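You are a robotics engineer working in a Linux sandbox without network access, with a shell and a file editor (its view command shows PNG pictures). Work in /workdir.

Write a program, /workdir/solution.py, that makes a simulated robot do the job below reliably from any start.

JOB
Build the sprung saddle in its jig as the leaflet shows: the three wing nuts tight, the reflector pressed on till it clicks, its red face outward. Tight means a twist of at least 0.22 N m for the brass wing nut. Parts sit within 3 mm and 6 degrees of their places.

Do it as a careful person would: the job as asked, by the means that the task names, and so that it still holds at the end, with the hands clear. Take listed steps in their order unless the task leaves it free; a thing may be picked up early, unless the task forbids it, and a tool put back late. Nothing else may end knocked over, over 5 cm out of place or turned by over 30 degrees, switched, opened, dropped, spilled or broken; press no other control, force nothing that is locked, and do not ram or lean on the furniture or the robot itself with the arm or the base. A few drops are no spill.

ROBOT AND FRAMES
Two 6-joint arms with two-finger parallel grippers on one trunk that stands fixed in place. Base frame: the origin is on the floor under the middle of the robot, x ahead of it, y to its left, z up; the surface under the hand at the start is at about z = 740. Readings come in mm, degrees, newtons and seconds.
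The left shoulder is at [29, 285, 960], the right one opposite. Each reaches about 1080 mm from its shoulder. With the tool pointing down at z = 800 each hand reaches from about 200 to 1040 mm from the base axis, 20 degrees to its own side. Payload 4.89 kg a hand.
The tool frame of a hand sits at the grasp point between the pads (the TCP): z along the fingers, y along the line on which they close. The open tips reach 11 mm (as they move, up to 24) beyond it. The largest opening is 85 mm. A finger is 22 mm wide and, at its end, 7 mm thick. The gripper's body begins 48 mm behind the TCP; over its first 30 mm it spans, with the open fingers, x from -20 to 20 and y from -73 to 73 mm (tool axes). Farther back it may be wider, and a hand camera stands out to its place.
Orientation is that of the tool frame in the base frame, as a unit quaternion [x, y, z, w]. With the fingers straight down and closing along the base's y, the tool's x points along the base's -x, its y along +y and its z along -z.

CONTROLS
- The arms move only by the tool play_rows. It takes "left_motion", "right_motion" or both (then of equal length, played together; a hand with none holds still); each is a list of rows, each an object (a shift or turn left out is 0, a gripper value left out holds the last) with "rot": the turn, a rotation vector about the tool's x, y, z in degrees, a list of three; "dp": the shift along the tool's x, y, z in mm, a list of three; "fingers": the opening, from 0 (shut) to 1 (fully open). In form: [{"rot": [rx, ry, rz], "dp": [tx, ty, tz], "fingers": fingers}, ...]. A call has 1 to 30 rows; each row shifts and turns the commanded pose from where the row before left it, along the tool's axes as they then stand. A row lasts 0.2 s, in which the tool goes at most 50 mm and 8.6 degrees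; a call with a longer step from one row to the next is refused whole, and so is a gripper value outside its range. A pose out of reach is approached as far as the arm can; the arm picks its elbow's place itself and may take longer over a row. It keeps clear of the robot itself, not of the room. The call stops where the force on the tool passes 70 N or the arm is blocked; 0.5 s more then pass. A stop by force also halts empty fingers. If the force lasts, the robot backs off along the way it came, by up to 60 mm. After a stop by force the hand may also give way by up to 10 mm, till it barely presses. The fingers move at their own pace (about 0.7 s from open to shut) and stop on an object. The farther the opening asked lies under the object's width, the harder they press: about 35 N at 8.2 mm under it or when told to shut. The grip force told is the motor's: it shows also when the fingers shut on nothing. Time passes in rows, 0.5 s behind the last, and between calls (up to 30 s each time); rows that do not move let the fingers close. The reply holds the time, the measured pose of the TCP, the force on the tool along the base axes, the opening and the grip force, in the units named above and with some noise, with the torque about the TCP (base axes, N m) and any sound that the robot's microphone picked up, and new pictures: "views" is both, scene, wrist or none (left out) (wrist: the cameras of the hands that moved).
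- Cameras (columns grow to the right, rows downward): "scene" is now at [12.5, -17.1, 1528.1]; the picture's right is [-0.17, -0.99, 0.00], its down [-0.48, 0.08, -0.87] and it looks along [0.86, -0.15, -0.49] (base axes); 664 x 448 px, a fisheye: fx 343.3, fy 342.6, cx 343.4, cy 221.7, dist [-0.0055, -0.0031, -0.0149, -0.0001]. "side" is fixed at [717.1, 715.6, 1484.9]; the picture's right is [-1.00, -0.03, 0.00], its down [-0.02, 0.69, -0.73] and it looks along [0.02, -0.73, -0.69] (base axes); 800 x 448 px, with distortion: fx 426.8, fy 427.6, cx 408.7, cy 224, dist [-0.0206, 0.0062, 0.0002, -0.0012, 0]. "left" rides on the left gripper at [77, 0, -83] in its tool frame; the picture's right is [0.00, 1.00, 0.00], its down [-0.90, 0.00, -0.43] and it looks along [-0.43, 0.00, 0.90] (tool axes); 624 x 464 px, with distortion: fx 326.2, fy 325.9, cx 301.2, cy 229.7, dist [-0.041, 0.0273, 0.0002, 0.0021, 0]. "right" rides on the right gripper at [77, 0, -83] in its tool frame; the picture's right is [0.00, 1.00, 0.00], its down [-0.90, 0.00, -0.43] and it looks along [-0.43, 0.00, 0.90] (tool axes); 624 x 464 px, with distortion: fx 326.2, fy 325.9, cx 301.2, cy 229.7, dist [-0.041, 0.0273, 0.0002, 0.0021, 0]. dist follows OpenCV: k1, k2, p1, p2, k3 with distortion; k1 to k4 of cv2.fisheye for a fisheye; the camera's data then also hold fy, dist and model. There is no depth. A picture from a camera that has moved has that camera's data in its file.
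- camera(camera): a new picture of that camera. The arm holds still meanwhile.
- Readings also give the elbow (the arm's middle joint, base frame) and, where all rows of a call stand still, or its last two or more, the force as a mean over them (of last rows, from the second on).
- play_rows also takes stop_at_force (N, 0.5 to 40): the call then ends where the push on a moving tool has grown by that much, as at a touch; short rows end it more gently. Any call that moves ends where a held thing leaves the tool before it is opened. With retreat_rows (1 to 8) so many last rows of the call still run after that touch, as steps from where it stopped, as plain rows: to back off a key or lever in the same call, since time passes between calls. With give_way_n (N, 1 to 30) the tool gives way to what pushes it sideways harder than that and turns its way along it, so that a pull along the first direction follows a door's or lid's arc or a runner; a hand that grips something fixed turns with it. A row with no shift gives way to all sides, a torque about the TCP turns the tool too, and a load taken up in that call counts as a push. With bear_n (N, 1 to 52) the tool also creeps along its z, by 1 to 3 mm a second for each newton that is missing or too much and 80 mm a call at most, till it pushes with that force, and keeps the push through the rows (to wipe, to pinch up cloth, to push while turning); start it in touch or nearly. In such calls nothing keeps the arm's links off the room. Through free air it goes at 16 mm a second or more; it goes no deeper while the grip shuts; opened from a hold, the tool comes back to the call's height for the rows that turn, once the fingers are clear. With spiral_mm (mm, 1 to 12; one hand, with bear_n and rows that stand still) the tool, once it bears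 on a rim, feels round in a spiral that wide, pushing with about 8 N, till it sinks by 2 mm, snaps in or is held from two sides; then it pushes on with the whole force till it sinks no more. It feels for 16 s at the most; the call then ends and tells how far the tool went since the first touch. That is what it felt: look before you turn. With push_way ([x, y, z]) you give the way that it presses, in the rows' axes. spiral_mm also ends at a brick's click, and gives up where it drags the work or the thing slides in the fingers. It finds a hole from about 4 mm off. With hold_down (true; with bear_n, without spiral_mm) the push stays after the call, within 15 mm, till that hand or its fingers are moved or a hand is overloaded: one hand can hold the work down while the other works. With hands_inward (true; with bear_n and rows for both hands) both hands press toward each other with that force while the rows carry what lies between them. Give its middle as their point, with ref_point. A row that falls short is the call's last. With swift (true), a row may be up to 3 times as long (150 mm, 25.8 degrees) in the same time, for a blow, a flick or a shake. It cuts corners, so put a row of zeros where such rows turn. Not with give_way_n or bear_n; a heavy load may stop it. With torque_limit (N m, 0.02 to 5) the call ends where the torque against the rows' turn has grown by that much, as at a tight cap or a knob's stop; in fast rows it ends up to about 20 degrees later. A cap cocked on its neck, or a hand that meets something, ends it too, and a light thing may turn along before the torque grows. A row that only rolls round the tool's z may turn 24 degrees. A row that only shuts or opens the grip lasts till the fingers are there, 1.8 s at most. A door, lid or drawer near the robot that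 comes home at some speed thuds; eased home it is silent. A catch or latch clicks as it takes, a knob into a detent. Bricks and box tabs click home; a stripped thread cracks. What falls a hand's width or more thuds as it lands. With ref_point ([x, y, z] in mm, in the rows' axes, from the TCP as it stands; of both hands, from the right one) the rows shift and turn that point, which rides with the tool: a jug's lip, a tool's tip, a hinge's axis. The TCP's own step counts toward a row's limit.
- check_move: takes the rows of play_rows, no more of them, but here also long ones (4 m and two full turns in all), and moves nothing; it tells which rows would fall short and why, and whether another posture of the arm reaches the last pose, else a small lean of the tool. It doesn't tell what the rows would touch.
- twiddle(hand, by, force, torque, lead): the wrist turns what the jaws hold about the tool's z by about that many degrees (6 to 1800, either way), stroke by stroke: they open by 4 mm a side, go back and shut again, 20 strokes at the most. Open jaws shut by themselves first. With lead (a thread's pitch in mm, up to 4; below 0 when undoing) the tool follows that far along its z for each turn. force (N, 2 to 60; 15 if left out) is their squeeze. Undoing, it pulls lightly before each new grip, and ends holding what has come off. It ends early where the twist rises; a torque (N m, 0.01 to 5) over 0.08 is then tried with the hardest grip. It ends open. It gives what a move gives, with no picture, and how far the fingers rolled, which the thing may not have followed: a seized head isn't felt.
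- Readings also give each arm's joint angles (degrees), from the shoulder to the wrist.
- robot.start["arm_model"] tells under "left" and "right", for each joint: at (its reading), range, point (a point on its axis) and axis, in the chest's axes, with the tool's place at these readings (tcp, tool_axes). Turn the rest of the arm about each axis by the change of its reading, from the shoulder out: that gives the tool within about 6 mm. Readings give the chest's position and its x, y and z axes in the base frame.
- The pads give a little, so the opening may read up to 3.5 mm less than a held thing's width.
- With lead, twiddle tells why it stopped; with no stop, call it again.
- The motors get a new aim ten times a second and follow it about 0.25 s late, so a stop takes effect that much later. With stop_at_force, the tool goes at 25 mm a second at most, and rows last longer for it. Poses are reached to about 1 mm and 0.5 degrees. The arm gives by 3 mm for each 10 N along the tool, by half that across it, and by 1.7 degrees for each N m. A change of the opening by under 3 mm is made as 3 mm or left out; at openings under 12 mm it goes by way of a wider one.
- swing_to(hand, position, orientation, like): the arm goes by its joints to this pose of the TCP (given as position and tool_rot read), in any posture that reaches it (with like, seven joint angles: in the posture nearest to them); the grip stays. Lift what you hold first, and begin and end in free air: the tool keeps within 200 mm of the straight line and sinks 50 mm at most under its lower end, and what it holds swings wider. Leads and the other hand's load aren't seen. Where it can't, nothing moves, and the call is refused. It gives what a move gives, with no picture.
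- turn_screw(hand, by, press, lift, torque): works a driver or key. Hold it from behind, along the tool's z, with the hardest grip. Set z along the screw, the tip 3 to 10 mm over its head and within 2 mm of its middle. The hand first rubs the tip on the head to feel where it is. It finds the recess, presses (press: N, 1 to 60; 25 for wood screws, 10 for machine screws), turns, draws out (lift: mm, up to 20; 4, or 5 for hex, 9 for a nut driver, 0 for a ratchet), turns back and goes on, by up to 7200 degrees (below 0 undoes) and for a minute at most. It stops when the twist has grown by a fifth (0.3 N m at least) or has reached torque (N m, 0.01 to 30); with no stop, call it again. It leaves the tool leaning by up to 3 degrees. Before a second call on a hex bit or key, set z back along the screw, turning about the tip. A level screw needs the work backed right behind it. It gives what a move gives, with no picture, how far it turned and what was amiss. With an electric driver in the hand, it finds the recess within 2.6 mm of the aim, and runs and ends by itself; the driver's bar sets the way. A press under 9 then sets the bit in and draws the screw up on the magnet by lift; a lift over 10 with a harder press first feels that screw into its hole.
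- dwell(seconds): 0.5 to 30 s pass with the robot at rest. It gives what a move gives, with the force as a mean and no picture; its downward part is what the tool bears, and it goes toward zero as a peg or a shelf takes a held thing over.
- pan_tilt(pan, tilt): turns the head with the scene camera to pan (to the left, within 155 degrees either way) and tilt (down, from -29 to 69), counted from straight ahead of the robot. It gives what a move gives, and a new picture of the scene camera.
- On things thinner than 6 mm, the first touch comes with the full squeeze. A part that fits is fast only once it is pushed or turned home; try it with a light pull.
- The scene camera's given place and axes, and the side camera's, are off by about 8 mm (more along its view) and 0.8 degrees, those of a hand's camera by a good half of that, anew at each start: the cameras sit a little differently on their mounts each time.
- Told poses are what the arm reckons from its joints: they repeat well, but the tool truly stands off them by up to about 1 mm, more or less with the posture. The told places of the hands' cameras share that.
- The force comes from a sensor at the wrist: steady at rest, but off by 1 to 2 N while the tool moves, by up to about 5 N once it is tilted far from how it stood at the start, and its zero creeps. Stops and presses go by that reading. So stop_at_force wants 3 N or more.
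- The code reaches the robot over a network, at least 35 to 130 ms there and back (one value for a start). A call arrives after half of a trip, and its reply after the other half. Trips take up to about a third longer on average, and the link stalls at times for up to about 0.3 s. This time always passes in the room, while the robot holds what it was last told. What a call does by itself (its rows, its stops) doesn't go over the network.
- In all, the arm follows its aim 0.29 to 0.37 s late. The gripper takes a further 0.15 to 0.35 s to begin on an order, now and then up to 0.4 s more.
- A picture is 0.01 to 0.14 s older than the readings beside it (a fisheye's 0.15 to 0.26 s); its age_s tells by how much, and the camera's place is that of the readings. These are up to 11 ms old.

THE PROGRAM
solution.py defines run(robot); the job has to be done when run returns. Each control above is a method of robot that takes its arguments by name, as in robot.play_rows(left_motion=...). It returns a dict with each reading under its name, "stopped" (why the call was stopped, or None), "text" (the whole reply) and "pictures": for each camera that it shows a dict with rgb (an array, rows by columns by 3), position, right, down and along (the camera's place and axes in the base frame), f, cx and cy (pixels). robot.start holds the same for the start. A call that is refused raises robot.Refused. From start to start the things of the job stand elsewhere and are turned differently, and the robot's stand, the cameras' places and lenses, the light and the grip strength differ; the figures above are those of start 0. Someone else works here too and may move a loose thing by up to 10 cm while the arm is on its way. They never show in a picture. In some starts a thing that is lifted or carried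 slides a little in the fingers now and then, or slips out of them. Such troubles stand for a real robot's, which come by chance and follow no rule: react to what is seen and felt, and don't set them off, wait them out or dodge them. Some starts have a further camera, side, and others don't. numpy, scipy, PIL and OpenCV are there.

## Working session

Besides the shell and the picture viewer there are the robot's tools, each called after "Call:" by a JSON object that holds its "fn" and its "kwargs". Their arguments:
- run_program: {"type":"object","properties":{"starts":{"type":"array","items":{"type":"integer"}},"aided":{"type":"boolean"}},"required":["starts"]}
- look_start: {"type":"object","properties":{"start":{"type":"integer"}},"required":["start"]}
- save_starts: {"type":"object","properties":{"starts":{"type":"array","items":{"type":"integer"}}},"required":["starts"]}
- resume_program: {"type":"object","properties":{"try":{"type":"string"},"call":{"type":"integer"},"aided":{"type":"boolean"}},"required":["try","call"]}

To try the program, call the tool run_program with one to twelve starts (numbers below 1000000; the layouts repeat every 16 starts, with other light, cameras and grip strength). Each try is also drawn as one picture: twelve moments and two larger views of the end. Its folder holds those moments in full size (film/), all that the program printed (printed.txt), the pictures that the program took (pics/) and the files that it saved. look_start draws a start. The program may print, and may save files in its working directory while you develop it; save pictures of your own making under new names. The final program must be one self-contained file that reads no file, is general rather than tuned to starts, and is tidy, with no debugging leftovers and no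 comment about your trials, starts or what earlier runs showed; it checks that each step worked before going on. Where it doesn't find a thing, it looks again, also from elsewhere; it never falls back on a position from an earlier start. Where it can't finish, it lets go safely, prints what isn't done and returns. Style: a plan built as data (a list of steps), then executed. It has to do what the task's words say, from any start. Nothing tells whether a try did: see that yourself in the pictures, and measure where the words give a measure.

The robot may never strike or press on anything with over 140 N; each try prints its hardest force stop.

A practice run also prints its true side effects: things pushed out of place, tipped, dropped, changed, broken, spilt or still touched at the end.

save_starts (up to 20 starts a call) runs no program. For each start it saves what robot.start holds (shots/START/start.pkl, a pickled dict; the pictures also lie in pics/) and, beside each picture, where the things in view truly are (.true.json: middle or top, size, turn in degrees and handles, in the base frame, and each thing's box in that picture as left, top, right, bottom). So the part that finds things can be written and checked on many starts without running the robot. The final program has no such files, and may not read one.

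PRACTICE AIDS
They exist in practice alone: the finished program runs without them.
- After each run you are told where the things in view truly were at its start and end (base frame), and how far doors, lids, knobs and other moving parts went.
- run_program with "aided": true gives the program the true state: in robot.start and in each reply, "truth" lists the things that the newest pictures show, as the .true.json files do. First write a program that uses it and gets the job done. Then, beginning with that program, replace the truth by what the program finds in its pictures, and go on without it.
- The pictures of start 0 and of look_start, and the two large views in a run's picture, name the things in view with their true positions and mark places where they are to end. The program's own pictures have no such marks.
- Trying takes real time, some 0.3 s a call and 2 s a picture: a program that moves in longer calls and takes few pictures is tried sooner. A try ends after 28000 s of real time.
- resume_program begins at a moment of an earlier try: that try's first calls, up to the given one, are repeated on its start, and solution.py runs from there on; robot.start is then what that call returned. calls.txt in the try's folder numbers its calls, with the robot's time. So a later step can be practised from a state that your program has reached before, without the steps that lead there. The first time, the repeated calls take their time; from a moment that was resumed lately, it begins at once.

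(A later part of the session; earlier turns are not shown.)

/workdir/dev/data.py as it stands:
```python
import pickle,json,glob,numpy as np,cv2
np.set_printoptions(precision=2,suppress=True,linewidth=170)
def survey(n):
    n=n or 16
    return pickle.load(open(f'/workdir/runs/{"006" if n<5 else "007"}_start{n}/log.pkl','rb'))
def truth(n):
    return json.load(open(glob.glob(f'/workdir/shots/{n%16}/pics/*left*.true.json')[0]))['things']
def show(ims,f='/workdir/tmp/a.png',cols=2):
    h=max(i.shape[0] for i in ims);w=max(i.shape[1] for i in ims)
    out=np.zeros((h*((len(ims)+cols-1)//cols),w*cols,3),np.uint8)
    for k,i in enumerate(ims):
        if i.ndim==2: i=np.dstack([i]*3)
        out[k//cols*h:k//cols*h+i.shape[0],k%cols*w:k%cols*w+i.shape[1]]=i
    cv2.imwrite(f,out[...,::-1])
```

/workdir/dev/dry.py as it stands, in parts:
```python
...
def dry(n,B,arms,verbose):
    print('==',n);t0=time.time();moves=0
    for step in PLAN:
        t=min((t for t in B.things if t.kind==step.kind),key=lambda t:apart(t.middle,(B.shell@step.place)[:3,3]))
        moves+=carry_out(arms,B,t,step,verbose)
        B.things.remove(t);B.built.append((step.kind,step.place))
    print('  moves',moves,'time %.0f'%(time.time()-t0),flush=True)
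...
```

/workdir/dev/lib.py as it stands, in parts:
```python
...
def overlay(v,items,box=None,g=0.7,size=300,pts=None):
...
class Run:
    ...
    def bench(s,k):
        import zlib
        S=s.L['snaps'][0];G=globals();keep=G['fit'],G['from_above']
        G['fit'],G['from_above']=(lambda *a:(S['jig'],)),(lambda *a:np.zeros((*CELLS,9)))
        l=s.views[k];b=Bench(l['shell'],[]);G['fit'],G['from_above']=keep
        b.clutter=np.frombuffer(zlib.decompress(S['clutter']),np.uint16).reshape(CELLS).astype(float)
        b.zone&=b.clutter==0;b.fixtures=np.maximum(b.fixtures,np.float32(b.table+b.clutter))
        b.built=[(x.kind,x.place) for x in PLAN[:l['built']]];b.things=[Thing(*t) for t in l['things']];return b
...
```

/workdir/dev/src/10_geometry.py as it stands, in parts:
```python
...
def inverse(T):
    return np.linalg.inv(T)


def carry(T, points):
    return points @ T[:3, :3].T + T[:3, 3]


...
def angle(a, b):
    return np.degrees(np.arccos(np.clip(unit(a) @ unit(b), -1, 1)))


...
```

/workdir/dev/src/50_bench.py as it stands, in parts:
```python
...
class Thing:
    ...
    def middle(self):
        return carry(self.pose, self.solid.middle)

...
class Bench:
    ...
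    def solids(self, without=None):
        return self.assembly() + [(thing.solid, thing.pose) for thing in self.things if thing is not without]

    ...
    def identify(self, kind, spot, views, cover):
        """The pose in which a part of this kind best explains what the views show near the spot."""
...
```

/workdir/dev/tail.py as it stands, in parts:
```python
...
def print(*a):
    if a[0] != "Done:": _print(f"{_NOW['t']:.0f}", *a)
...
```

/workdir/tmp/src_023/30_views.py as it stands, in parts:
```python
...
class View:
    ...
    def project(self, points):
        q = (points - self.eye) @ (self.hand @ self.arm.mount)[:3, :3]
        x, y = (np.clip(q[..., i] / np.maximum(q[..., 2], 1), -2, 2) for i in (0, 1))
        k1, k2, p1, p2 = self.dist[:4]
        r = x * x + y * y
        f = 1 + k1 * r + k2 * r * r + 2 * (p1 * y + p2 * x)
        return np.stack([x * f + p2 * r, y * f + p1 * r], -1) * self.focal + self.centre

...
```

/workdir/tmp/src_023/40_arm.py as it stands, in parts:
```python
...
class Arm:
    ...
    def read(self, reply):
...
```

Call:
{"fn": "run_program", "kwargs": {"starts": [36,38,40,41,42,44], "aided": true}}

```text
start 36: the program ran to its end; ended at 1315 s after 484 calls; force stops 0; side effects: none; picture: runs/025_start36/film.png
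truly, at the start (base frame, mm): rubber spring seat middle [599.0, -238.0, 746.0], turned -171.0 degrees; coil spring middle [948.0, -198.0, 773.0], turned -44.0 degrees; spring cup middle [820.0, -190.0, 755.0], turned -90.0 degrees; rubber spring seat middle [735.0, -197.0, 755.0], turned -111.0 degrees; coil spring middle [836.0, -392.0, 773.0], turned -162.0 degrees; spring cup middle [788.0, -336.0, 755.0], turned 88.0 degrees; cream rubber buffer middle [723.0, 166.0, 754.0], turned 129.0 degrees; cream rubber buffer middle [686.0, 385.0, 754.0], turned -110.0 degrees; cream rubber buffer middle [788.0, 185.0, 754.0], turned -90.0 degrees; cream rubber buffer middle [814.0, 272.0, 754.0], turned 34.0 degrees; brass nose spacer middle [800.0, 355.0, 776.0], turned -90.0 degrees; black saddle frame middle [962.0, 291.0, 766.0], turned 176.0 degrees; seat post middle [735.0, 355.0, 801.0], turned -90.0 degrees; red post collar middle [664.0, 218.0, 751.0], turned -87.0 degrees; brass wing nut middle [744.0, -322.0, 760.0], turned 82.0 degrees; brass wing nut middle [967.0, -298.0, 760.0], turned 51.0 degrees
truly, at the end (base frame, mm): rubber spring seat middle [875.0, -58.0, 758.0], turned -148.0 degrees; coil spring middle [786.0, -58.0, 784.0], turned -40.0 degrees; spring cup middle [875.0, -58.0, 810.0], turned -157.0 degrees; rubber spring seat middle [785.0, -58.0, 758.0], turned -90.0 degrees; coil spring middle [874.0, -58.0, 784.0], turned -132.0 degrees; spring cup middle [786.0, -57.0, 810.0], turned -2.0 degrees; cream rubber buffer middle [831.0, 91.0, 757.0], turned 129.0 degrees; cream rubber buffer middle [784.0, -57.0, 825.0], turned -139.0 degrees; cream rubber buffer middle [769.0, 2.0, 763.0], turned -81.0 degrees; cream rubber buffer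 middle [830.0, 91.0, 825.0], turned 20.0 degrees; brass nose spacer middle [830.0, 90.0, 789.0], turned -109.0 degrees; black saddle frame middle [830.0, -2.0, 833.0], turned -90.0 degrees; seat post middle [735.0, 355.0, 801.0], turned -90.0 degrees; red post collar middle [664.0, 218.0, 751.0], turned -87.0 degrees; brass wing nut middle [744.0, -322.0, 760.0], turned 82.0 degrees; brass wing nut middle [967.0, -298.0, 760.0], turned 51.0 degrees
139 Trouble: the seat left the right hand
199 Trouble: the fingers did not close on the seat
255 Trouble: the spacer left the left hand
337 Trouble: the spring left the right hand
388 Trouble: the cup left the right hand
443 Trouble: the cup left the right hand
513 Trouble: the frame left the left hand
590 Trouble: the buffer left the left hand
952 Trouble: no buffer is in sight
1058 Trouble: no buffer is in sight
y", line 1318, in view_from
    return self.travel(arm, pose, opening, look=True)
           ~~~~~~~~~~~^^^^^^^^^^^^^^^^^^^^^^^^^^^^^^^
  File "solution.py", line 1311, in travel
    return arm.go(*way, opening=opening, look=look)
           ~~~~~~^^^^^^^^^^^^^^^^^^^^^^^^^^^^^^^^^^
  File "solution.py", line 1808, in _dgo
    return _go(a, *goals, **k)
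  File "solution.py", line 689, in go
    self.play(rows, **({"views": "wrist"} if look else {}))
    ~~~~~~~~~^^^^^^^^^^^^^^^^^^^^^^^^^^^^^^^^^^^^^^^^^^^^^^
  File "solution.py", line 1733, in g
    r = f(*a, **k)
  File "solution.py", line 668, in play
    stopped = self.read(self.robot.play_rows(**{self.name + "_motion": chunk}, **asked))["stopped"]
              ~~~~~~~~~^^^^^^^^^^^^^^^^^^^^^^^^^^^^^^^^^^^^^^^^^^^^^^^^^^^^^^^^^^^^^^^^^
  File "solution.py", line 1734, in g
    if after: after(r, *a, **k)
              ~~~~~^^^^^^^^^^^^
  File "solution.py", line 1742, in _read
    if _time.time() - _T0 > 5400 or len(_LOG) > (330 if _DROPS else 220): raise SystemError("development limit")
                                                                          ^^^^^^^^^^^^^^^^^^^^^^^^^^^^^^^^^^^^^^
SystemError: development limit

end 1314.9 built 11 pictures 331 cpu 252 real 1944 mem 552

start 38: the program ran to its end; ended at 1357 s after 558 calls; force stops 0; side effects: none; picture: runs/025_start38/film.png
truly, at the start (base frame, mm): rubber spring seat middle [725.0, -390.0, 755.0], turned 49.0 degrees; coil spring middle [880.0, -182.0, 773.0], turned -30.0 degrees; spring cup middle [820.0, -190.0, 755.0], turned -90.0 degrees; rubber spring seat middle [739.0, -217.0, 755.0], turned 124.0 degrees; coil spring middle [941.0, -253.0, 773.0], turned -94.0 degrees; spring cup middle [911.0, -306.0, 755.0], turned -1.0 degrees; cream rubber buffer middle [685.0, 175.0, 754.0], turned 159.0 degrees; cream rubber buffer middle [572.0, 417.0, 745.0], turned -37.0 degrees; cream rubber buffer middle [794.0, 217.0, 754.0], turned 77.0 degrees; cream rubber buffer middle [804.0, 397.0, 754.0], turned 27.0 degrees; brass nose spacer middle [819.0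, 340.0, 776.0], turned 116.0 degrees; black saddle frame middle [902.0, 279.0, 766.0], turned -90.0 degrees; seat post middle [735.0, 355.0, 801.0], turned -90.0 degrees; red post collar middle [675.0, 367.0, 754.0], turned -80.0 degrees; brass wing nut middle [632.0, -233.0, 751.0], turned 164.0 degrees; brass wing nut middle [825.0, -379.0, 760.0], turned 56.0 degrees
truly, at the end (base frame, mm): rubber spring seat middle [785.0, -58.0, 758.0], turned 62.0 degrees; coil spring middle [876.0, -57.0, 784.0], turned -30.0 degrees; spring cup middle [876.0, -57.0, 810.0], turned -120.0 degrees; rubber spring seat middle [876.0, -57.0, 758.0], turned 140.0 degrees; coil spring middle [786.0, -58.0, 784.0], turned -106.0 degrees; spring cup middle [785.0, -58.0, 810.0], turned 110.0 degrees; cream rubber buffer middle [829.0, 90.0, 825.0], turned 162.0 degrees; cream rubber buffer middle [829.0, 91.0, 757.0], turned -65.0 degrees; cream rubber buffer middle [785.0, -58.0, 825.0], turned 20.0 degrees; cream rubber buffer middle [875.0, -57.0, 825.0], turned 77.0 degrees; brass nose spacer middle [829.0, 91.0, 789.0], turned 93.0 degrees; black saddle frame middle [830.0, -3.0, 833.0], turned -90.0 degrees; seat post middle [830.0, 4.0, 873.0], turned 159.0 degrees; red post collar middle [830.0, 4.0, 857.0], turned -6.0 degrees; brass wing nut middle [796.0, 35.0, 761.0], turned -3.0 degrees; brass wing nut middle [829.0, 90.0, 848.0], turned -33.0 degrees
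158 Trouble: the seat left the right hand
265 Trouble: the spring left the right hand
316 Trouble: the cup left the right hand
363 Trouble: the cup left the right hand
415 Trouble: the frame left the left hand
488 Trouble: the buffer left the left hand
585 Trouble: the nut left the left hand
597 Trouble: no nut is within reach
611 Trouble: no nut is within reach
735 Trouble: the nut left the right hand
809 Trouble: no nut is within reach
904 Trouble: no nut is within reach
945 Trouble: no nut is within reach
1046 Trouble: no nut is within reach
FAILED nut on the rear right stud
1084 Trouble: the post left the left hand
1166 Trouble: the reflector left the left hand
1182 Trouble: the right hand did not get where it was sent
end 1357.5 built 18 pictures 269 cpu 213 real 2160 mem 553

start 40: the program ran to its end; ended at 1423 s after 559 calls; force stops 0; side effects: none; picture: runs/025_start40/film.png
truly, at the start (base frame, mm): rubber spring seat middle [573.0, -301.0, 746.0], turned -112.0 degrees; coil spring middle [905.0, -190.0, 773.0], turned -90.0 degrees; spring cup middle [826.0, -172.0, 755.0], turned 13.0 degrees; rubber spring seat middle [643.0, -252.0, 746.0], turned 122.0 degrees; coil spring middle [962.0, -349.0, 773.0], turned -67.0 degrees; spring cup middle [842.0, -245.0, 755.0], turned 17.0 degrees; cream rubber buffer middle [726.0, 155.0, 754.0], turned -94.0 degrees; cream rubber buffer middle [673.0, 312.0, 750.0], turned -90.0 degrees; cream rubber buffer middle [885.0, 397.0, 754.0], turned -107.0 degrees; cream rubber buffer middle [823.0, 358.0, 754.0], turned -91.0 degrees; brass nose spacer middle [825.0, 237.0, 776.0], turned -64.0 degrees; black saddle frame middle [998.0, 302.0, 765.0], turned -179.0 degrees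; seat post middle [735.0, 355.0, 801.0], turned -90.0 degrees; red post collar middle [694.0, 445.0, 747.0], turned 59.0 degrees; brass wing nut middle [753.0, -272.0, 760.0], turned 92.0 degrees; brass wing nut middle [920.0, -268.0, 760.0], turned 127.0 degrees
truly, at the end (base frame, mm): rubber spring seat middle [784.0, -58.0, 758.0], turned -95.0 degrees; coil spring middle [785.0, -58.0, 784.0], turned -90.0 degrees; spring cup middle [784.0, -58.0, 810.0], turned -17.0 degrees; rubber spring seat middle [875.0, -59.0, 758.0], turned 140.0 degrees; coil spring middle [875.0, -59.0, 784.0], turned -53.0 degrees; spring cup middle [874.0, -58.0, 810.0], turned -56.0 degrees; cream rubber buffer middle [772.0, 15.0, 764.0], turned -98.0 degrees; cream rubber buffer middle [784.0, -58.0, 825.0], turned -77.0 degrees; cream rubber buffer middle [830.0, 90.0, 757.0], turned -129.0 degrees; cream rubber buffer middle [830.0, 90.0, 825.0], turned -161.0 degrees; brass nose spacer middle [830.0, 90.0, 789.0], turned -88.0 degrees; black saddle frame middle [829.0, -4.0, 833.0], turned -90.0 degrees; seat post middle [829.0, 3.0, 873.0], turned 124.0 degrees; red post collar middle [829.0, 3.0, 857.0], turned 17.0 degrees; brass wing nut middle [874.0, -58.0, 847.0], turned 145.0 degrees; brass wing nut middle [784.0, -58.0, 847.0], turned 130.0 degrees
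136 Trouble: the seat left the right hand
277 Trouble: the spring left the right hand
327 Trouble: the cup left the right hand
346 Trouble: no cup is within reach
433 Trouble: the frame left the left hand
486 Trouble: the buffer left the left hand
543 Trouble: the buffer left the left hand
725 Trouble: no buffer is in sight
823 Trouble: no buffer is in sight
922 Trouble: no buffer is in sight
1018 Trouble: no buffer is in sight
FAILED buffer on the rear right stud
1143 Trouble: the post left the left hand
1323 Trouble: the reflector left the right hand
end 1423.1 built 18 pictures 308 cpu 237 real 2216 mem 560

start 41: the program ran to its end; ended at 1354 s after 507 calls; force stops 0; side effects: none; picture: runs/025_start41/film.png
truly, at the start (base frame, mm): rubber spring seat middle [731.0, -413.0, 752.0], turned -13.0 degrees; coil spring middle [886.0, -166.0, 773.0], turned 86.0 degrees; spring cup middle [831.0, -218.0, 755.0], turned 79.0 degrees; rubber spring seat middle [692.0, -270.0, 755.0], turned 24.0 degrees; coil spring middle [804.0, -445.0, 757.0], turned 174.0 degrees; spring cup middle [871.0, -326.0, 755.0], turned -42.0 degrees; cream rubber buffer middle [726.0, 169.0, 754.0], turned -19.0 degrees; cream rubber buffer middle [514.0, 225.0, 745.0], turned 69.0 degrees; cream rubber buffer middle [788.0, 185.0, 754.0], turned -90.0 degrees; cream rubber buffer middle [784.0, 234.0, 754.0], turned -160.0 degrees; brass nose spacer middle [788.0, 347.0, 776.0], turned 52.0 degrees; black saddle frame middle [902.0, 279.0, 766.0], turned -90.0 degrees; seat post middle [735.0, 355.0, 801.0], turned -90.0 degrees; red post collar middle [601.0, 203.0, 747.0], turned -92.0 degrees; brass wing nut middle [756.0, -191.0, 760.0],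 turned -4.0 degrees; brass wing nut middle [970.0, -412.0, 754.0], turned -116.0 degrees
truly, at the end (base frame, mm): rubber spring seat middle [874.0, -57.0, 758.0], turned 91.0 degrees; coil spring middle [875.0, -56.0, 784.0], turned 86.0 degrees; spring cup middle [874.0, -56.0, 810.0], turned 92.0 degrees; rubber spring seat middle [783.0, -55.0, 758.0], turned -32.0 degrees; coil spring middle [782.0, -55.0, 784.0], turned -27.0 degrees; spring cup middle [783.0, -56.0, 810.0], turned -31.0 degrees; cream rubber buffer middle [873.0, -56.0, 825.0], turned -19.0 degrees; cream rubber buffer middle [783.0, -56.0, 825.0], turned 41.0 degrees; cream rubber buffer middle [829.0, 92.0, 825.0], turned -90.0 degrees; cream rubber buffer middle [830.0, 92.0, 757.0], turned -175.0 degrees; brass nose spacer middle [829.0, 92.0, 789.0], turned 18.0 degrees; black saddle frame middle [829.0, -1.0, 833.0], turned -90.0 degrees; seat post middle [732.0, 347.0, 803.0], turned -96.0 degrees; red post collar middle [783.0, -19.0, 763.0], turned 92.0 degrees; brass wing nut middle [830.0, 92.0, 848.0], turned -81.0 degrees; brass wing nut middle [874.0, -56.0, 847.0], turned 69.0 degrees
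139 Trouble: the seat left the right hand
370 Trouble: the spacer left the left hand
482 Trouble: the spring left the right hand
547 Trouble: the spring left the right hand
681 Trouble: the frame left the left hand
820 Trouble: the nut left the left hand
955 Trouble: the post left the left hand
1006 Trouble: the fingers did not close on the post
1099 Trouble: no post is within reach
1136 Trouble: the fingers did not close on the post
FAILED post in the socket
1166 Trouble: the collar left the left hand
1221 Trouble: no collar is within reach
1246 Trouble: no collar is within reach
FAILED collar on the socket
1279 Trouble: the reflector left the left hand
end 1354.4 built 18 pictures 233 cpu 226 real 2210 mem 452

start 42: the program ran to its end; ended at 1618 s after 591 calls; force stops 0; side effects: none; picture: runs/025_start42/film.png
truly, at the start (base frame, mm): rubber spring seat middle [760.0, -111.0, 755.0], turned 26.0 degrees; coil spring middle [950.0, -75.0, 773.0], turned -98.0 degrees; spring cup middle [820.0, -90.0, 755.0], turned -90.0 degrees; rubber spring seat middle [673.0, -145.0, 753.0], turned 1.0 degrees; coil spring middle [845.0, -348.0, 756.0], turned 176.0 degrees; spring cup middle [985.0, -170.0, 753.0], turned -68.0 degrees; cream rubber buffer middle [756.0, 286.0, 754.0], turned 81.0 degrees; cream rubber buffer middle [717.0, 390.0, 754.0], turned -113.0 degrees; cream rubber buffer middle [804.0, 309.0, 754.0], turned 44.0 degrees; cream rubber buffer middle [763.0, 378.0, 754.0], turned 18.0 degrees; brass nose spacer middle [780.0, 423.0, 776.0], turned 178.0 degrees; black saddle frame middle [902.0, 379.0, 766.0], turned -90.0 degrees; seat post middle [735.0, 455.0, 801.0], turned -90.0 degrees; red post collar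 middle [668.0, 547.0, 747.0], turned -109.0 degrees; brass wing nut middle [756.0, -364.0, 751.0], turned -69.0 degrees; brass wing nut middle [788.0, -231.0, 760.0], turned 52.0 degrees
truly, at the end (base frame, mm): rubber spring seat middle [875.0, 42.0, 758.0], turned 40.0 degrees; coil spring middle [875.0, 42.0, 784.0], turned -89.0 degrees; spring cup middle [875.0, 42.0, 810.0], turned -60.0 degrees; rubber spring seat middle [784.0, 42.0, 758.0], turned -16.0 degrees; coil spring middle [783.0, 42.0, 784.0], turned 74.0 degrees; spring cup middle [784.0, 42.0, 810.0], turned -76.0 degrees; cream rubber buffer middle [830.0, 190.0, 825.0], turned 74.0 degrees; cream rubber buffer middle [874.0, 42.0, 825.0], turned -159.0 degrees; cream rubber buffer middle [829.0, 191.0, 757.0], turned 40.0 degrees; cream rubber buffer middle [784.0, 42.0, 825.0], turned 18.0 degrees; brass nose spacer middle [829.0, 191.0, 789.0], turned -178.0 degrees; black saddle frame middle [829.0, 97.0, 833.0], turned -90.0 degrees; seat post middle [191.0, 3.0, 57.0], turned -174.0 degrees; red post collar middle [826.0, 105.0, 857.0], turned -164.0 degrees; brass wing nut middle [784.0, 42.0, 847.0], turned -34.0 degrees; brass wing nut middle [808.0, -7.0, 761.0], turned 129.0 degrees
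213 Trouble: the spring left the right hand
272 Trouble: the spring left the right hand
369 Trouble: the cup left the left hand
524 Trouble: the frame left the left hand
651 Trouble: the fingers did not close on the nut
740 Trouble: the nut left the right hand
753 Trouble: no nut is within reach
769 Trouble: no nut is within reach
912 Trouble: no nut is within reach
942 Trouble: no nut is within reach
972 Trouble: no nut is within reach
1073 Trouble: no nut is within reach
FAILED nut on the rear right stud
1112 Trouble: the post left the left hand
1355 Trouble: no grip on a post was found
1392 Trouble: no post is within reach
1414 Trouble: no post is within reach
FAILED post in the socket
1447 Trouble: the collar left the left hand
end 1618.1 built 18 pictures 325 cpu 303 real 2602 mem 555

start 44: the program ran to its end; ended at 511 s after 180 calls; force stops 0; side effects: none; picture: runs/025_start44/film.png
truly, at the start (base frame, mm): rubber spring seat middle [755.0, -362.0, 746.0], turned -5.0 degrees; coil spring middle [877.0, -100.0, 773.0], turned 96.0 degrees; spring cup middle [947.0, -75.0, 755.0], turned -161.0 degrees; rubber spring seat middle [652.0, -133.0, 746.0], turned 61.0 degrees; coil spring middle [948.0, -162.0, 773.0], turned 73.0 degrees; spring cup middle [871.0, -262.0, 755.0], turned -8.0 degrees; cream rubber buffer middle [708.0, 290.0, 754.0], turned 139.0 degrees; cream rubber buffer middle [555.0, 343.0, 745.0], turned -62.0 degrees; cream rubber buffer middle [787.0, 324.0, 754.0], turned -44.0 degrees; cream rubber buffer middle [694.0, 246.0, 754.0], turned -72.0 degrees; brass nose spacer middle [780.0, 457.0, 776.0], turned -78.0 degrees; black saddle frame middle [900.0, 432.0, 766.0], turned -89.0 degrees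; seat post middle [735.0, 455.0, 801.0], turned -90.0 degrees; red post collar middle [698.0, 400.0, 756.0], turned -14.0 degrees; brass wing nut middle [694.0, -276.0, 760.0], turned -131.0 degrees; brass wing nut middle [797.0, -218.0, 760.0], turned -107.0 degrees
truly, at the end (base frame, mm): rubber spring seat middle [755.0, -362.0, 746.0], turned -5.0 degrees; coil spring middle [877.0, -100.0, 773.0], turned 96.0 degrees; spring cup middle [947.0, -75.0, 755.0], turned -161.0 degrees; rubber spring seat middle [652.0, -133.0, 746.0], turned 61.0 degrees; coil spring middle [948.0, -162.0, 773.0], turned 73.0 degrees; spring cup middle [871.0, -262.0, 755.0], turned -8.0 degrees; cream rubber buffer middle [830.0, 190.0, 779.0], turned 61.0 degrees; cream rubber buffer middle [555.0, 343.0, 745.0], turned -62.0 degrees; cream rubber buffer middle [835.0, 204.0, 764.0], turned -18.0 degrees; cream rubber buffer middle [694.0, 246.0, 754.0], turned -72.0 degrees; brass nose spacer middle [780.0, 457.0, 776.0], turned -77.0 degrees; black saddle frame middle [900.0, 432.0, 766.0], turned -89.0 degrees; seat post middle [735.0, 455.0, 801.0], turned -90.0 degrees; red post collar middle [698.0, 400.0, 756.0], turned -13.0 degrees; brass wing nut middle [694.0, -276.0, 760.0], turned -131.0 degrees; brass wing nut middle [797.0, -218.0, 760.0], turned -107.0 degrees
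101 Trouble: the buffer left the left hand
FAILED buffer on the nose stud
508 Stopped (4 attempts failed). Not done: buffer on the nose stud; seat on the rear right stud; seat on the rear left stud; spacer on the nose stud; spring on the rear right stud; spring on the rear left stud; cup on the rear right stud; cup on the rear left stud; frame on the studs; buffer on the nose stud; buffer on the rear left stud; buffer on the rear right stud; nut on the nose stud; nut on the rear left stud; nut on the rear right stud; post in the socket; collar on the socket; reflector on the tab
end 511.2 built 0 pictures 140 cpu 89 real 720 mem 532
```

```bash
cd /workdir; grep -v " fit " runs/025_start44/trace.txt | cut -c1-190 | head -70
```

```text
  54.6 c22    search {'buffer': 4, 'seat': 2, 'spacer': 1, 'spring': 2, 'cup': 2, 'frame': 1, 'nut': 3, 'post': 1, 'collar': 1, 'reflector': 1} left {} 
  54.6 c22  == buffer on the nose stud cpu 27 real 123 mem 454
  54.6 c22    choose left buffer [787.5 324.4 753.8] tilt 0 cost 14 direct True lean 0 yaw 0 open 42
  91.2 c25    inspect True buffer [787.4 323.9 753.8] tilt 0 [ 0.4 -0.1 -0.2]
  91.2 c25    grip left buffer [787.4 323.9 753.8] tilt 0 cost 5 direct False lean 0 yaw -0 open 42 
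  96.8 c27      feel short 0.0 F [ 0.3 -1.  -0.3] w 41.6 lean 0 at [787.5 323.6 774.6]
  98.6 c28     gripped 22.1 9.2 [ 0.3 -0.6 -0.1] [ 0.02 -0.3  -0.36]
  98.6 c28    FORCED DROP buffer 7
 101.4 c29     HEARD thud
 101.4 c29    TROUBLE the buffer left the left hand
 107.9 c33    sight None
 107.9 c33    MISSING {'buffer': 1}
 115.0 c36    search {'buffer': 1} left {'buffer': 1} ['reflector [795.3 399.2 764.5] tilt 1 0.60', 'spacer [780.7 457.2 776.5] tilt 0 0.62']
 125.6 c40    search {'buffer': 1} left {'buffer': 1} ['reflector [795.3 399.2 764.5] tilt 1 0.60', 'spacer [780.7 457.2 776.5] tilt 0 0.62']
 139.5 c45    search {'buffer': 1} left {'buffer': 1} ['reflector [795.3 399.2 764.5] tilt 1 0.60', 'spacer [780.7 457.2 776.5] tilt 0 0.62']
 155.0 c51    search {'buffer': 1} left {'buffer': 1} ['reflector [795.3 399.2 764.5] tilt 1 0.60', 'spacer [780.7 457.2 776.5] tilt 0 0.62']
 168.6 c56    search {'buffer': 1} left {'buffer': 1} ['reflector [795.3 399.2 764.5] tilt 1 0.60', 'spacer [780.7 457.2 776.5] tilt 0 0.62']
 184.1 c62    search {'buffer': 1} left {'buffer': 1} ['reflector [795.3 399.2 764.5] tilt 1 0.60', 'spacer [780.7 457.2 776.5] tilt 0 0.62']
 184.1 c62    choose left buffer [708.2 290.3 754.2] tilt 1 cost 15 direct True lean 1 yaw 30 open 42
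 193.8 c64    inspect False buffer [708.2 290.3 754.2] tilt 1 [14.2 44.3  0.2]
 193.8 c64    MISSING {'buffer': 2}
 200.7 c67    search {'buffer': 2} left {'buffer': 1} ['spacer [780.7 457.2 776.5] tilt 0 0.62', 'buffer [748.4 257.3 754. ] tilt 0 0.78']
 211.4 c71    search {'buffer': 1} left {'buffer': 1} ['spacer [780.7 457.2 776.5] tilt 0 0.62', 'buffer [748.4 257.3 754. ] tilt 0 0.78']
 225.3 c76    search {'buffer': 1} left {'buffer': 1} ['spacer [780.7 457.2 776.5] tilt 0 0.62', 'buffer [748.4 257.3 754. ] tilt 0 0.78']
 241.3 c82    search {'buffer': 1} left {'buffer': 1} ['spacer [780.7 457.2 776.5] tilt 0 0.62', 'buffer [748.4 257.3 754. ] tilt 0 0.78']
 255.7 c87    search {'buffer': 1} left {'buffer': 1} ['spacer [780.7 457.2 776.5] tilt 0 0.62', 'buffer [748.4 257.3 754. ] tilt 0 0.78']
 272.4 c93    search {'buffer': 1} left {'buffer': 1} ['spacer [780.7 457.2 776.5] tilt 0 0.62', 'buffer [748.4 257.3 754. ] tilt 0 0.78']
 272.4 c93    choose left buffer [748.4 257.3 754. ] tilt 0 cost 14 direct True lean 0 yaw 0 open 42
 283.2 c95    inspect True buffer [748.4 257.3 753.8] tilt 0 [ 0.4  0.3 -0.2]
 283.2 c95    grip left buffer [748.4 257.3 753.8] tilt 0 cost 5 direct False lean 0 yaw -0 open 42 
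 289.1 c97      feel short 0.0 F [ 0.9 -0.3 -0.1] w 42.0 lean 0 at [748.2 257.3 775.2]
 291.1 c98     gripped 22.1 7.7 [ 0.8 -0.3 -0.3] [-0.27  0.04  0.17]
 293.7 c99     held 22.1 7.9 [ 1.3  0.2 -0.1]
 299.6 c101     feel short 4.51 F [ 0.3 -0.3  1.5] w 23.1 lean 1 at [831.1 189.5 801.7]
 304.5 c104   sight [-0.24 -0.12 22.86]
 304.5 c104   MISSING {'buffer': 1}
 314.8 c108   search {'buffer': 1} left {'buffer': 1} ['spacer [780.7 457.2 776.5] tilt 0 0.62', 'buffer [829.9 189.8 780.4] tilt 0 0.00']
 328.2 c113   search {'buffer': 1} left {'buffer': 1} ['spacer [780.7 457.2 776.5] tilt 0 0.62', 'buffer [829.9 189.8 780.4] tilt 0 0.00']
 343.6 c119   search {'buffer': 1} left {'buffer': 1} ['spacer [780.7 457.2 776.5] tilt 0 0.62', 'buffer [829.9 189.8 780.4] tilt 0 0.00']
 357.6 c124   search {'buffer': 1} left {'buffer': 1} ['spacer [780.7 457.2 776.5] tilt 0 0.62', 'buffer [829.9 189.8 780.4] tilt 0 0.00']
 373.5 c130   search {'buffer': 1} left {'buffer': 1} ['spacer [780.7 457.2 776.5] tilt 0 0.62', 'buffer [829.9 189.8 780.4] tilt 0 0.00']
 373.5 c130   choose left buffer [829.9 189.8 780.4] tilt 0 cost 18 direct True lean 0 yaw -0 open 42
 382.1 c132   inspect True buffer [830.5 189.8 779.7] tilt 8 [ 0.5 -0.2  0.7]
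 382.1 c132   grip left buffer [830.5 189.8 779.7] tilt 8 cost 13 direct False lean 8 yaw 36 open 42 
 388.7 c134     feel short 0.0 F [ 0.8 -0.1 -0.1] w 42.4 lean 8 at [829.4 189.1 797.1]
 391.0 c135    gripped 23.5 13.7 [3.1 0.7 1.8] [-0.04  0.61  0.18]
 393.8 c136    held 23.5 14.0 [ 1.3  0.3 -1.5]
 396.4 c138     feel short 64.28 F [ 0.5 -0.3 -0.5] w 23.5 lean 1 at [830.4 189.4 861.5]
 400.6 c139     feel short 3.1 F [ 0.7 -0.8  0.5] w 23.5 lean 1 at [830.7 189.5 800.3]
 405.8 c142   sight [-0.24  0.03 21.32]
 405.8 c142   MISSING {'buffer': 1}
 416.0 c146   search {'buffer': 1} left {'buffer': 1} ['spacer [780.7 457.2 776.5] tilt 0 0.62', 'buffer [829.3 190.  778.9] tilt 0 0.00']
 429.9 c151   search {'buffer': 1} left {'buffer': 1} ['spacer [780.7 457.2 776.5] tilt 0 0.62', 'buffer [829.3 190.  778.9] tilt 0 0.00']
 445.9 c157   search {'buffer': 1} left {'buffer': 1} ['spacer [780.7 457.2 776.5] tilt 0 0.62', 'buffer [829.3 190.  778.9] tilt 0 0.00']
 460.1 c162   search {'buffer': 1} left {'buffer': 1} ['spacer [780.7 457.2 776.5] tilt 0 0.62', 'buffer [829.3 190.  778.9] tilt 0 0.00']
 476.7 c168   search {'buffer': 1} left {'buffer': 1} ['spacer [780.7 457.2 776.5] tilt 0 0.62', 'buffer [829.3 190.  778.9] tilt 0 0.00']
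 476.7 c168   choose left buffer [829.3 190.  778.9] tilt 0 cost 18 direct True lean 0 yaw -0 open 42
 485.5 c170   inspect True buffer [829.7 189.9 778.1] tilt 8 [ 0.7 -0.1  0.1]
 485.5 c170   grip left buffer [829.7 189.9 778.1] tilt 8 cost 14 direct False lean 8 yaw 39 open 42 
 492.2 c172     feel short 0.0 F [ 0.5 -0.4 -0.2] w 41.6 lean 8 at [828.1 188.1 798.8]
 494.3 c173    gripped 23.9 14.5 [ 0.7 -0.4  0. ] [ 0.06 -0.32  1.21]
 497.1 c174    held 23.9 14.4 [ 0.7 -0.2  0.2]
 502.9 c176     feel short 4.54 F [ 0.4 -0.8  0.6] w 23.9 lean 0 at [830.4 190.  801.8]
 508.0 c179   sight [-0.19 -0.02 22.12]
 508.0 c179 FAILED buffer on the nose stud
```

```bash
cd /workdir && python - <<'EOF'
exec(open('/workdir/dev/lib.py').read())
for r in (36,38,40,41,42,44):
    R=Run(f'025_start{r}');V=R.views;print(r,[(k,int(l['t']),l['built']) for k,l in enumerate(V) if l['tag']=='look_round' and V[k-1]['tag'] not in('look_round','sweep')])
EOF
grep -h "FORCED" runs/025*/trace.txt | wc -l; grep "FORCED" runs/025*/trace.txt | awk '{print $(NF-1), $NF}' | sort | uniq -c | tr '\n' ';'; grep -h TIGHT runs/025*/trace.txt | cut -c1-150
```

```text
36 [(28, 150, 1), (39, 208, 2), (50, 264, 3), (65, 345, 5), (76, 396, 6), (87, 450, 7), (103, 523, 8), (118, 599, 10), (123, 614, 10), (132, 640, 10), (163, 747, 11), (189, 846, 11), (198, 875, 11), (227, 979, 11), (256, 1083, 11), (265, 1109, 11), (274, 1134, 11), (303, 1234, 11), (312, 1260, 11)]
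38 [(32, 166, 2), (51, 273, 5), (62, 323, 6), (73, 371, 7), (84, 425, 8), (99, 496, 10), (117, 593, 12), (122, 607, 12), (127, 622, 12), (148, 743, 13), (160, 818, 14), (189, 928, 14), (198, 957, 14), (231, 1093, 15), (248, 1192, 17)]
40 [(28, 146, 1), (51, 284, 5), (62, 334, 6), (69, 360, 6), (84, 442, 8), (95, 494, 9), (107, 551, 10), (138, 657, 11), (164, 747, 11), (193, 846, 11), (222, 943, 11), (267, 1151, 15), (295, 1332, 17)]
41 [(28, 149, 1), (33, 164, 1), (45, 249, 2), (53, 315, 2), (64, 379, 3), (82, 490, 5), (92, 557, 5), (112, 691, 8), (136, 829, 12), (155, 965, 15), (160, 983, 15), (167, 1017, 15), (172, 1038, 15), (177, 1058, 15), (186, 1095, 15), (191, 1113, 15), (202, 1175, 16), (210, 1211, 16), (216, 1242, 16), (225, 1296, 17)]
42 [(40, 221, 4), (51, 283, 5), (64, 377, 6), (85, 533, 8), (108, 662, 12), (122, 749, 13), (127, 764, 13), (132, 780, 13), (163, 903, 14), (169, 924, 14), (178, 954, 14), (187, 984, 14), (220, 1121, 15), (225, 1143, 15), (234, 1180, 15), (239, 1199, 15), (244, 1220, 15), (253, 1256, 15), (258, 1276, 15), (263, 1292, 15), (284, 1367, 15), (289, 1388, 15), (294, 1409, 15), (303, 1457, 16)]
44 [(24, 111, 0), (53, 196, 0), (84, 307, 0), (112, 409, 0)]
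39
      2 buffer 7;      2 buffer 8;      1 buffer 9;      1 collar 10;      1 cup 5;      2 cup 7;      2 cup 8;      1 cup 9;      1 frame 4;      1 frame 6;      1 frame 8;      2 frame 9;      2 nut 10;      1 nut 12;      1 nut 6;      2 post 11;      1 post 5;      1 post 6;      2 reflector 5;      1 seat 10;      1 seat 5;      1 seat 7;      1 seat 8;      1 spacer 6;      1 spacer 9;      1 spring 5;      1 spring 6;      2 spring 7;      2 spring 8;
```

```bash
cd /workdir && cat > tmp/c.py <<'EOF'
exec(open('/workdir/dev/dry.py').read().split("if __name__")[0])
np.set_printoptions(precision=1,suppress=True,linewidth=200)
def d(t): return f"{t.kind} {t.middle.round()} tilt {angle(t.pose[:3,2],Z):.0f} s {t.share:.2f} g {t.gain:.0f} c {t.colour:.2f} e {t.exposure:.1f}"
CASES=[(44,24,'buffer',(835,204,764)),(36,118,'buffer',(769,2,763)),(40,107,'buffer',(772,15,764)),(38,117,'nut',(796,35,761)),(42,122,'nut',(808,-7,761)),(41,202,'collar',(783,-19,763)),(41,155,'post',(732,347,803))]
rows=[]
for r,k,kind,spot in CASES:
    R=Run(f'025_start{r}');B=R.bench(k);V=[R[j] for j in range(k,k+7)]
    t=B.identify(kind,np.array(spot,float),V[:3],B.solids());print(r,d(t),carry(inverse(B.shell),np.array(spot,float)))
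    ims=[]
    for v in V:
        c=v.project(np.array([spot],float))[0];h=326*(70 if kind=='post' else 32)/np.linalg.norm(v.eye-spot)
        ims.append(overlay(v,[(t.solid,t.pose)],box=(*c,h),size=260,g=0.9))
    rows.append(np.hstack(ims))
cv2.imwrite('tmp/a.png',np.vstack(rows)[...,::-1])
EOF
python tmp/c.py
```

```text
44 buffer [835. 204. 764.] tilt 93 s 0.32 g 15 c -0.24 e 2.7 [100.3  -4.9  14.3]
36 buffer [769.   2. 756.] tilt 2 s 0.36 g 138 c -0.07 e 2.9 [-1.9 61.  13.7]
40 buffer [773.  15. 764.] tilt 93 s 0.35 g 134 c -0.10 e 2.0 [11.3 57.5 14.1]
38 nut [796.  35. 760.] tilt 90 s 0.55 g 868 c 0.12 e 2.9 [30.5 33.3 12.4]
42 nut [809.  -6. 760.] tilt 88 s 0.52 g 702 c 0.10 e 2.8 [-111.3   21.3   12.2]
41 collar [783. -27. 768.] tilt 89 s 0.14 g -378 c -0.02 e 2.7 [-25.7  45.2  14.3]
41 post [731. 336. 800.] tilt 1 s 0.20 g -209 c 0.16 e 2.3 [342.4 100.   53.9]
```

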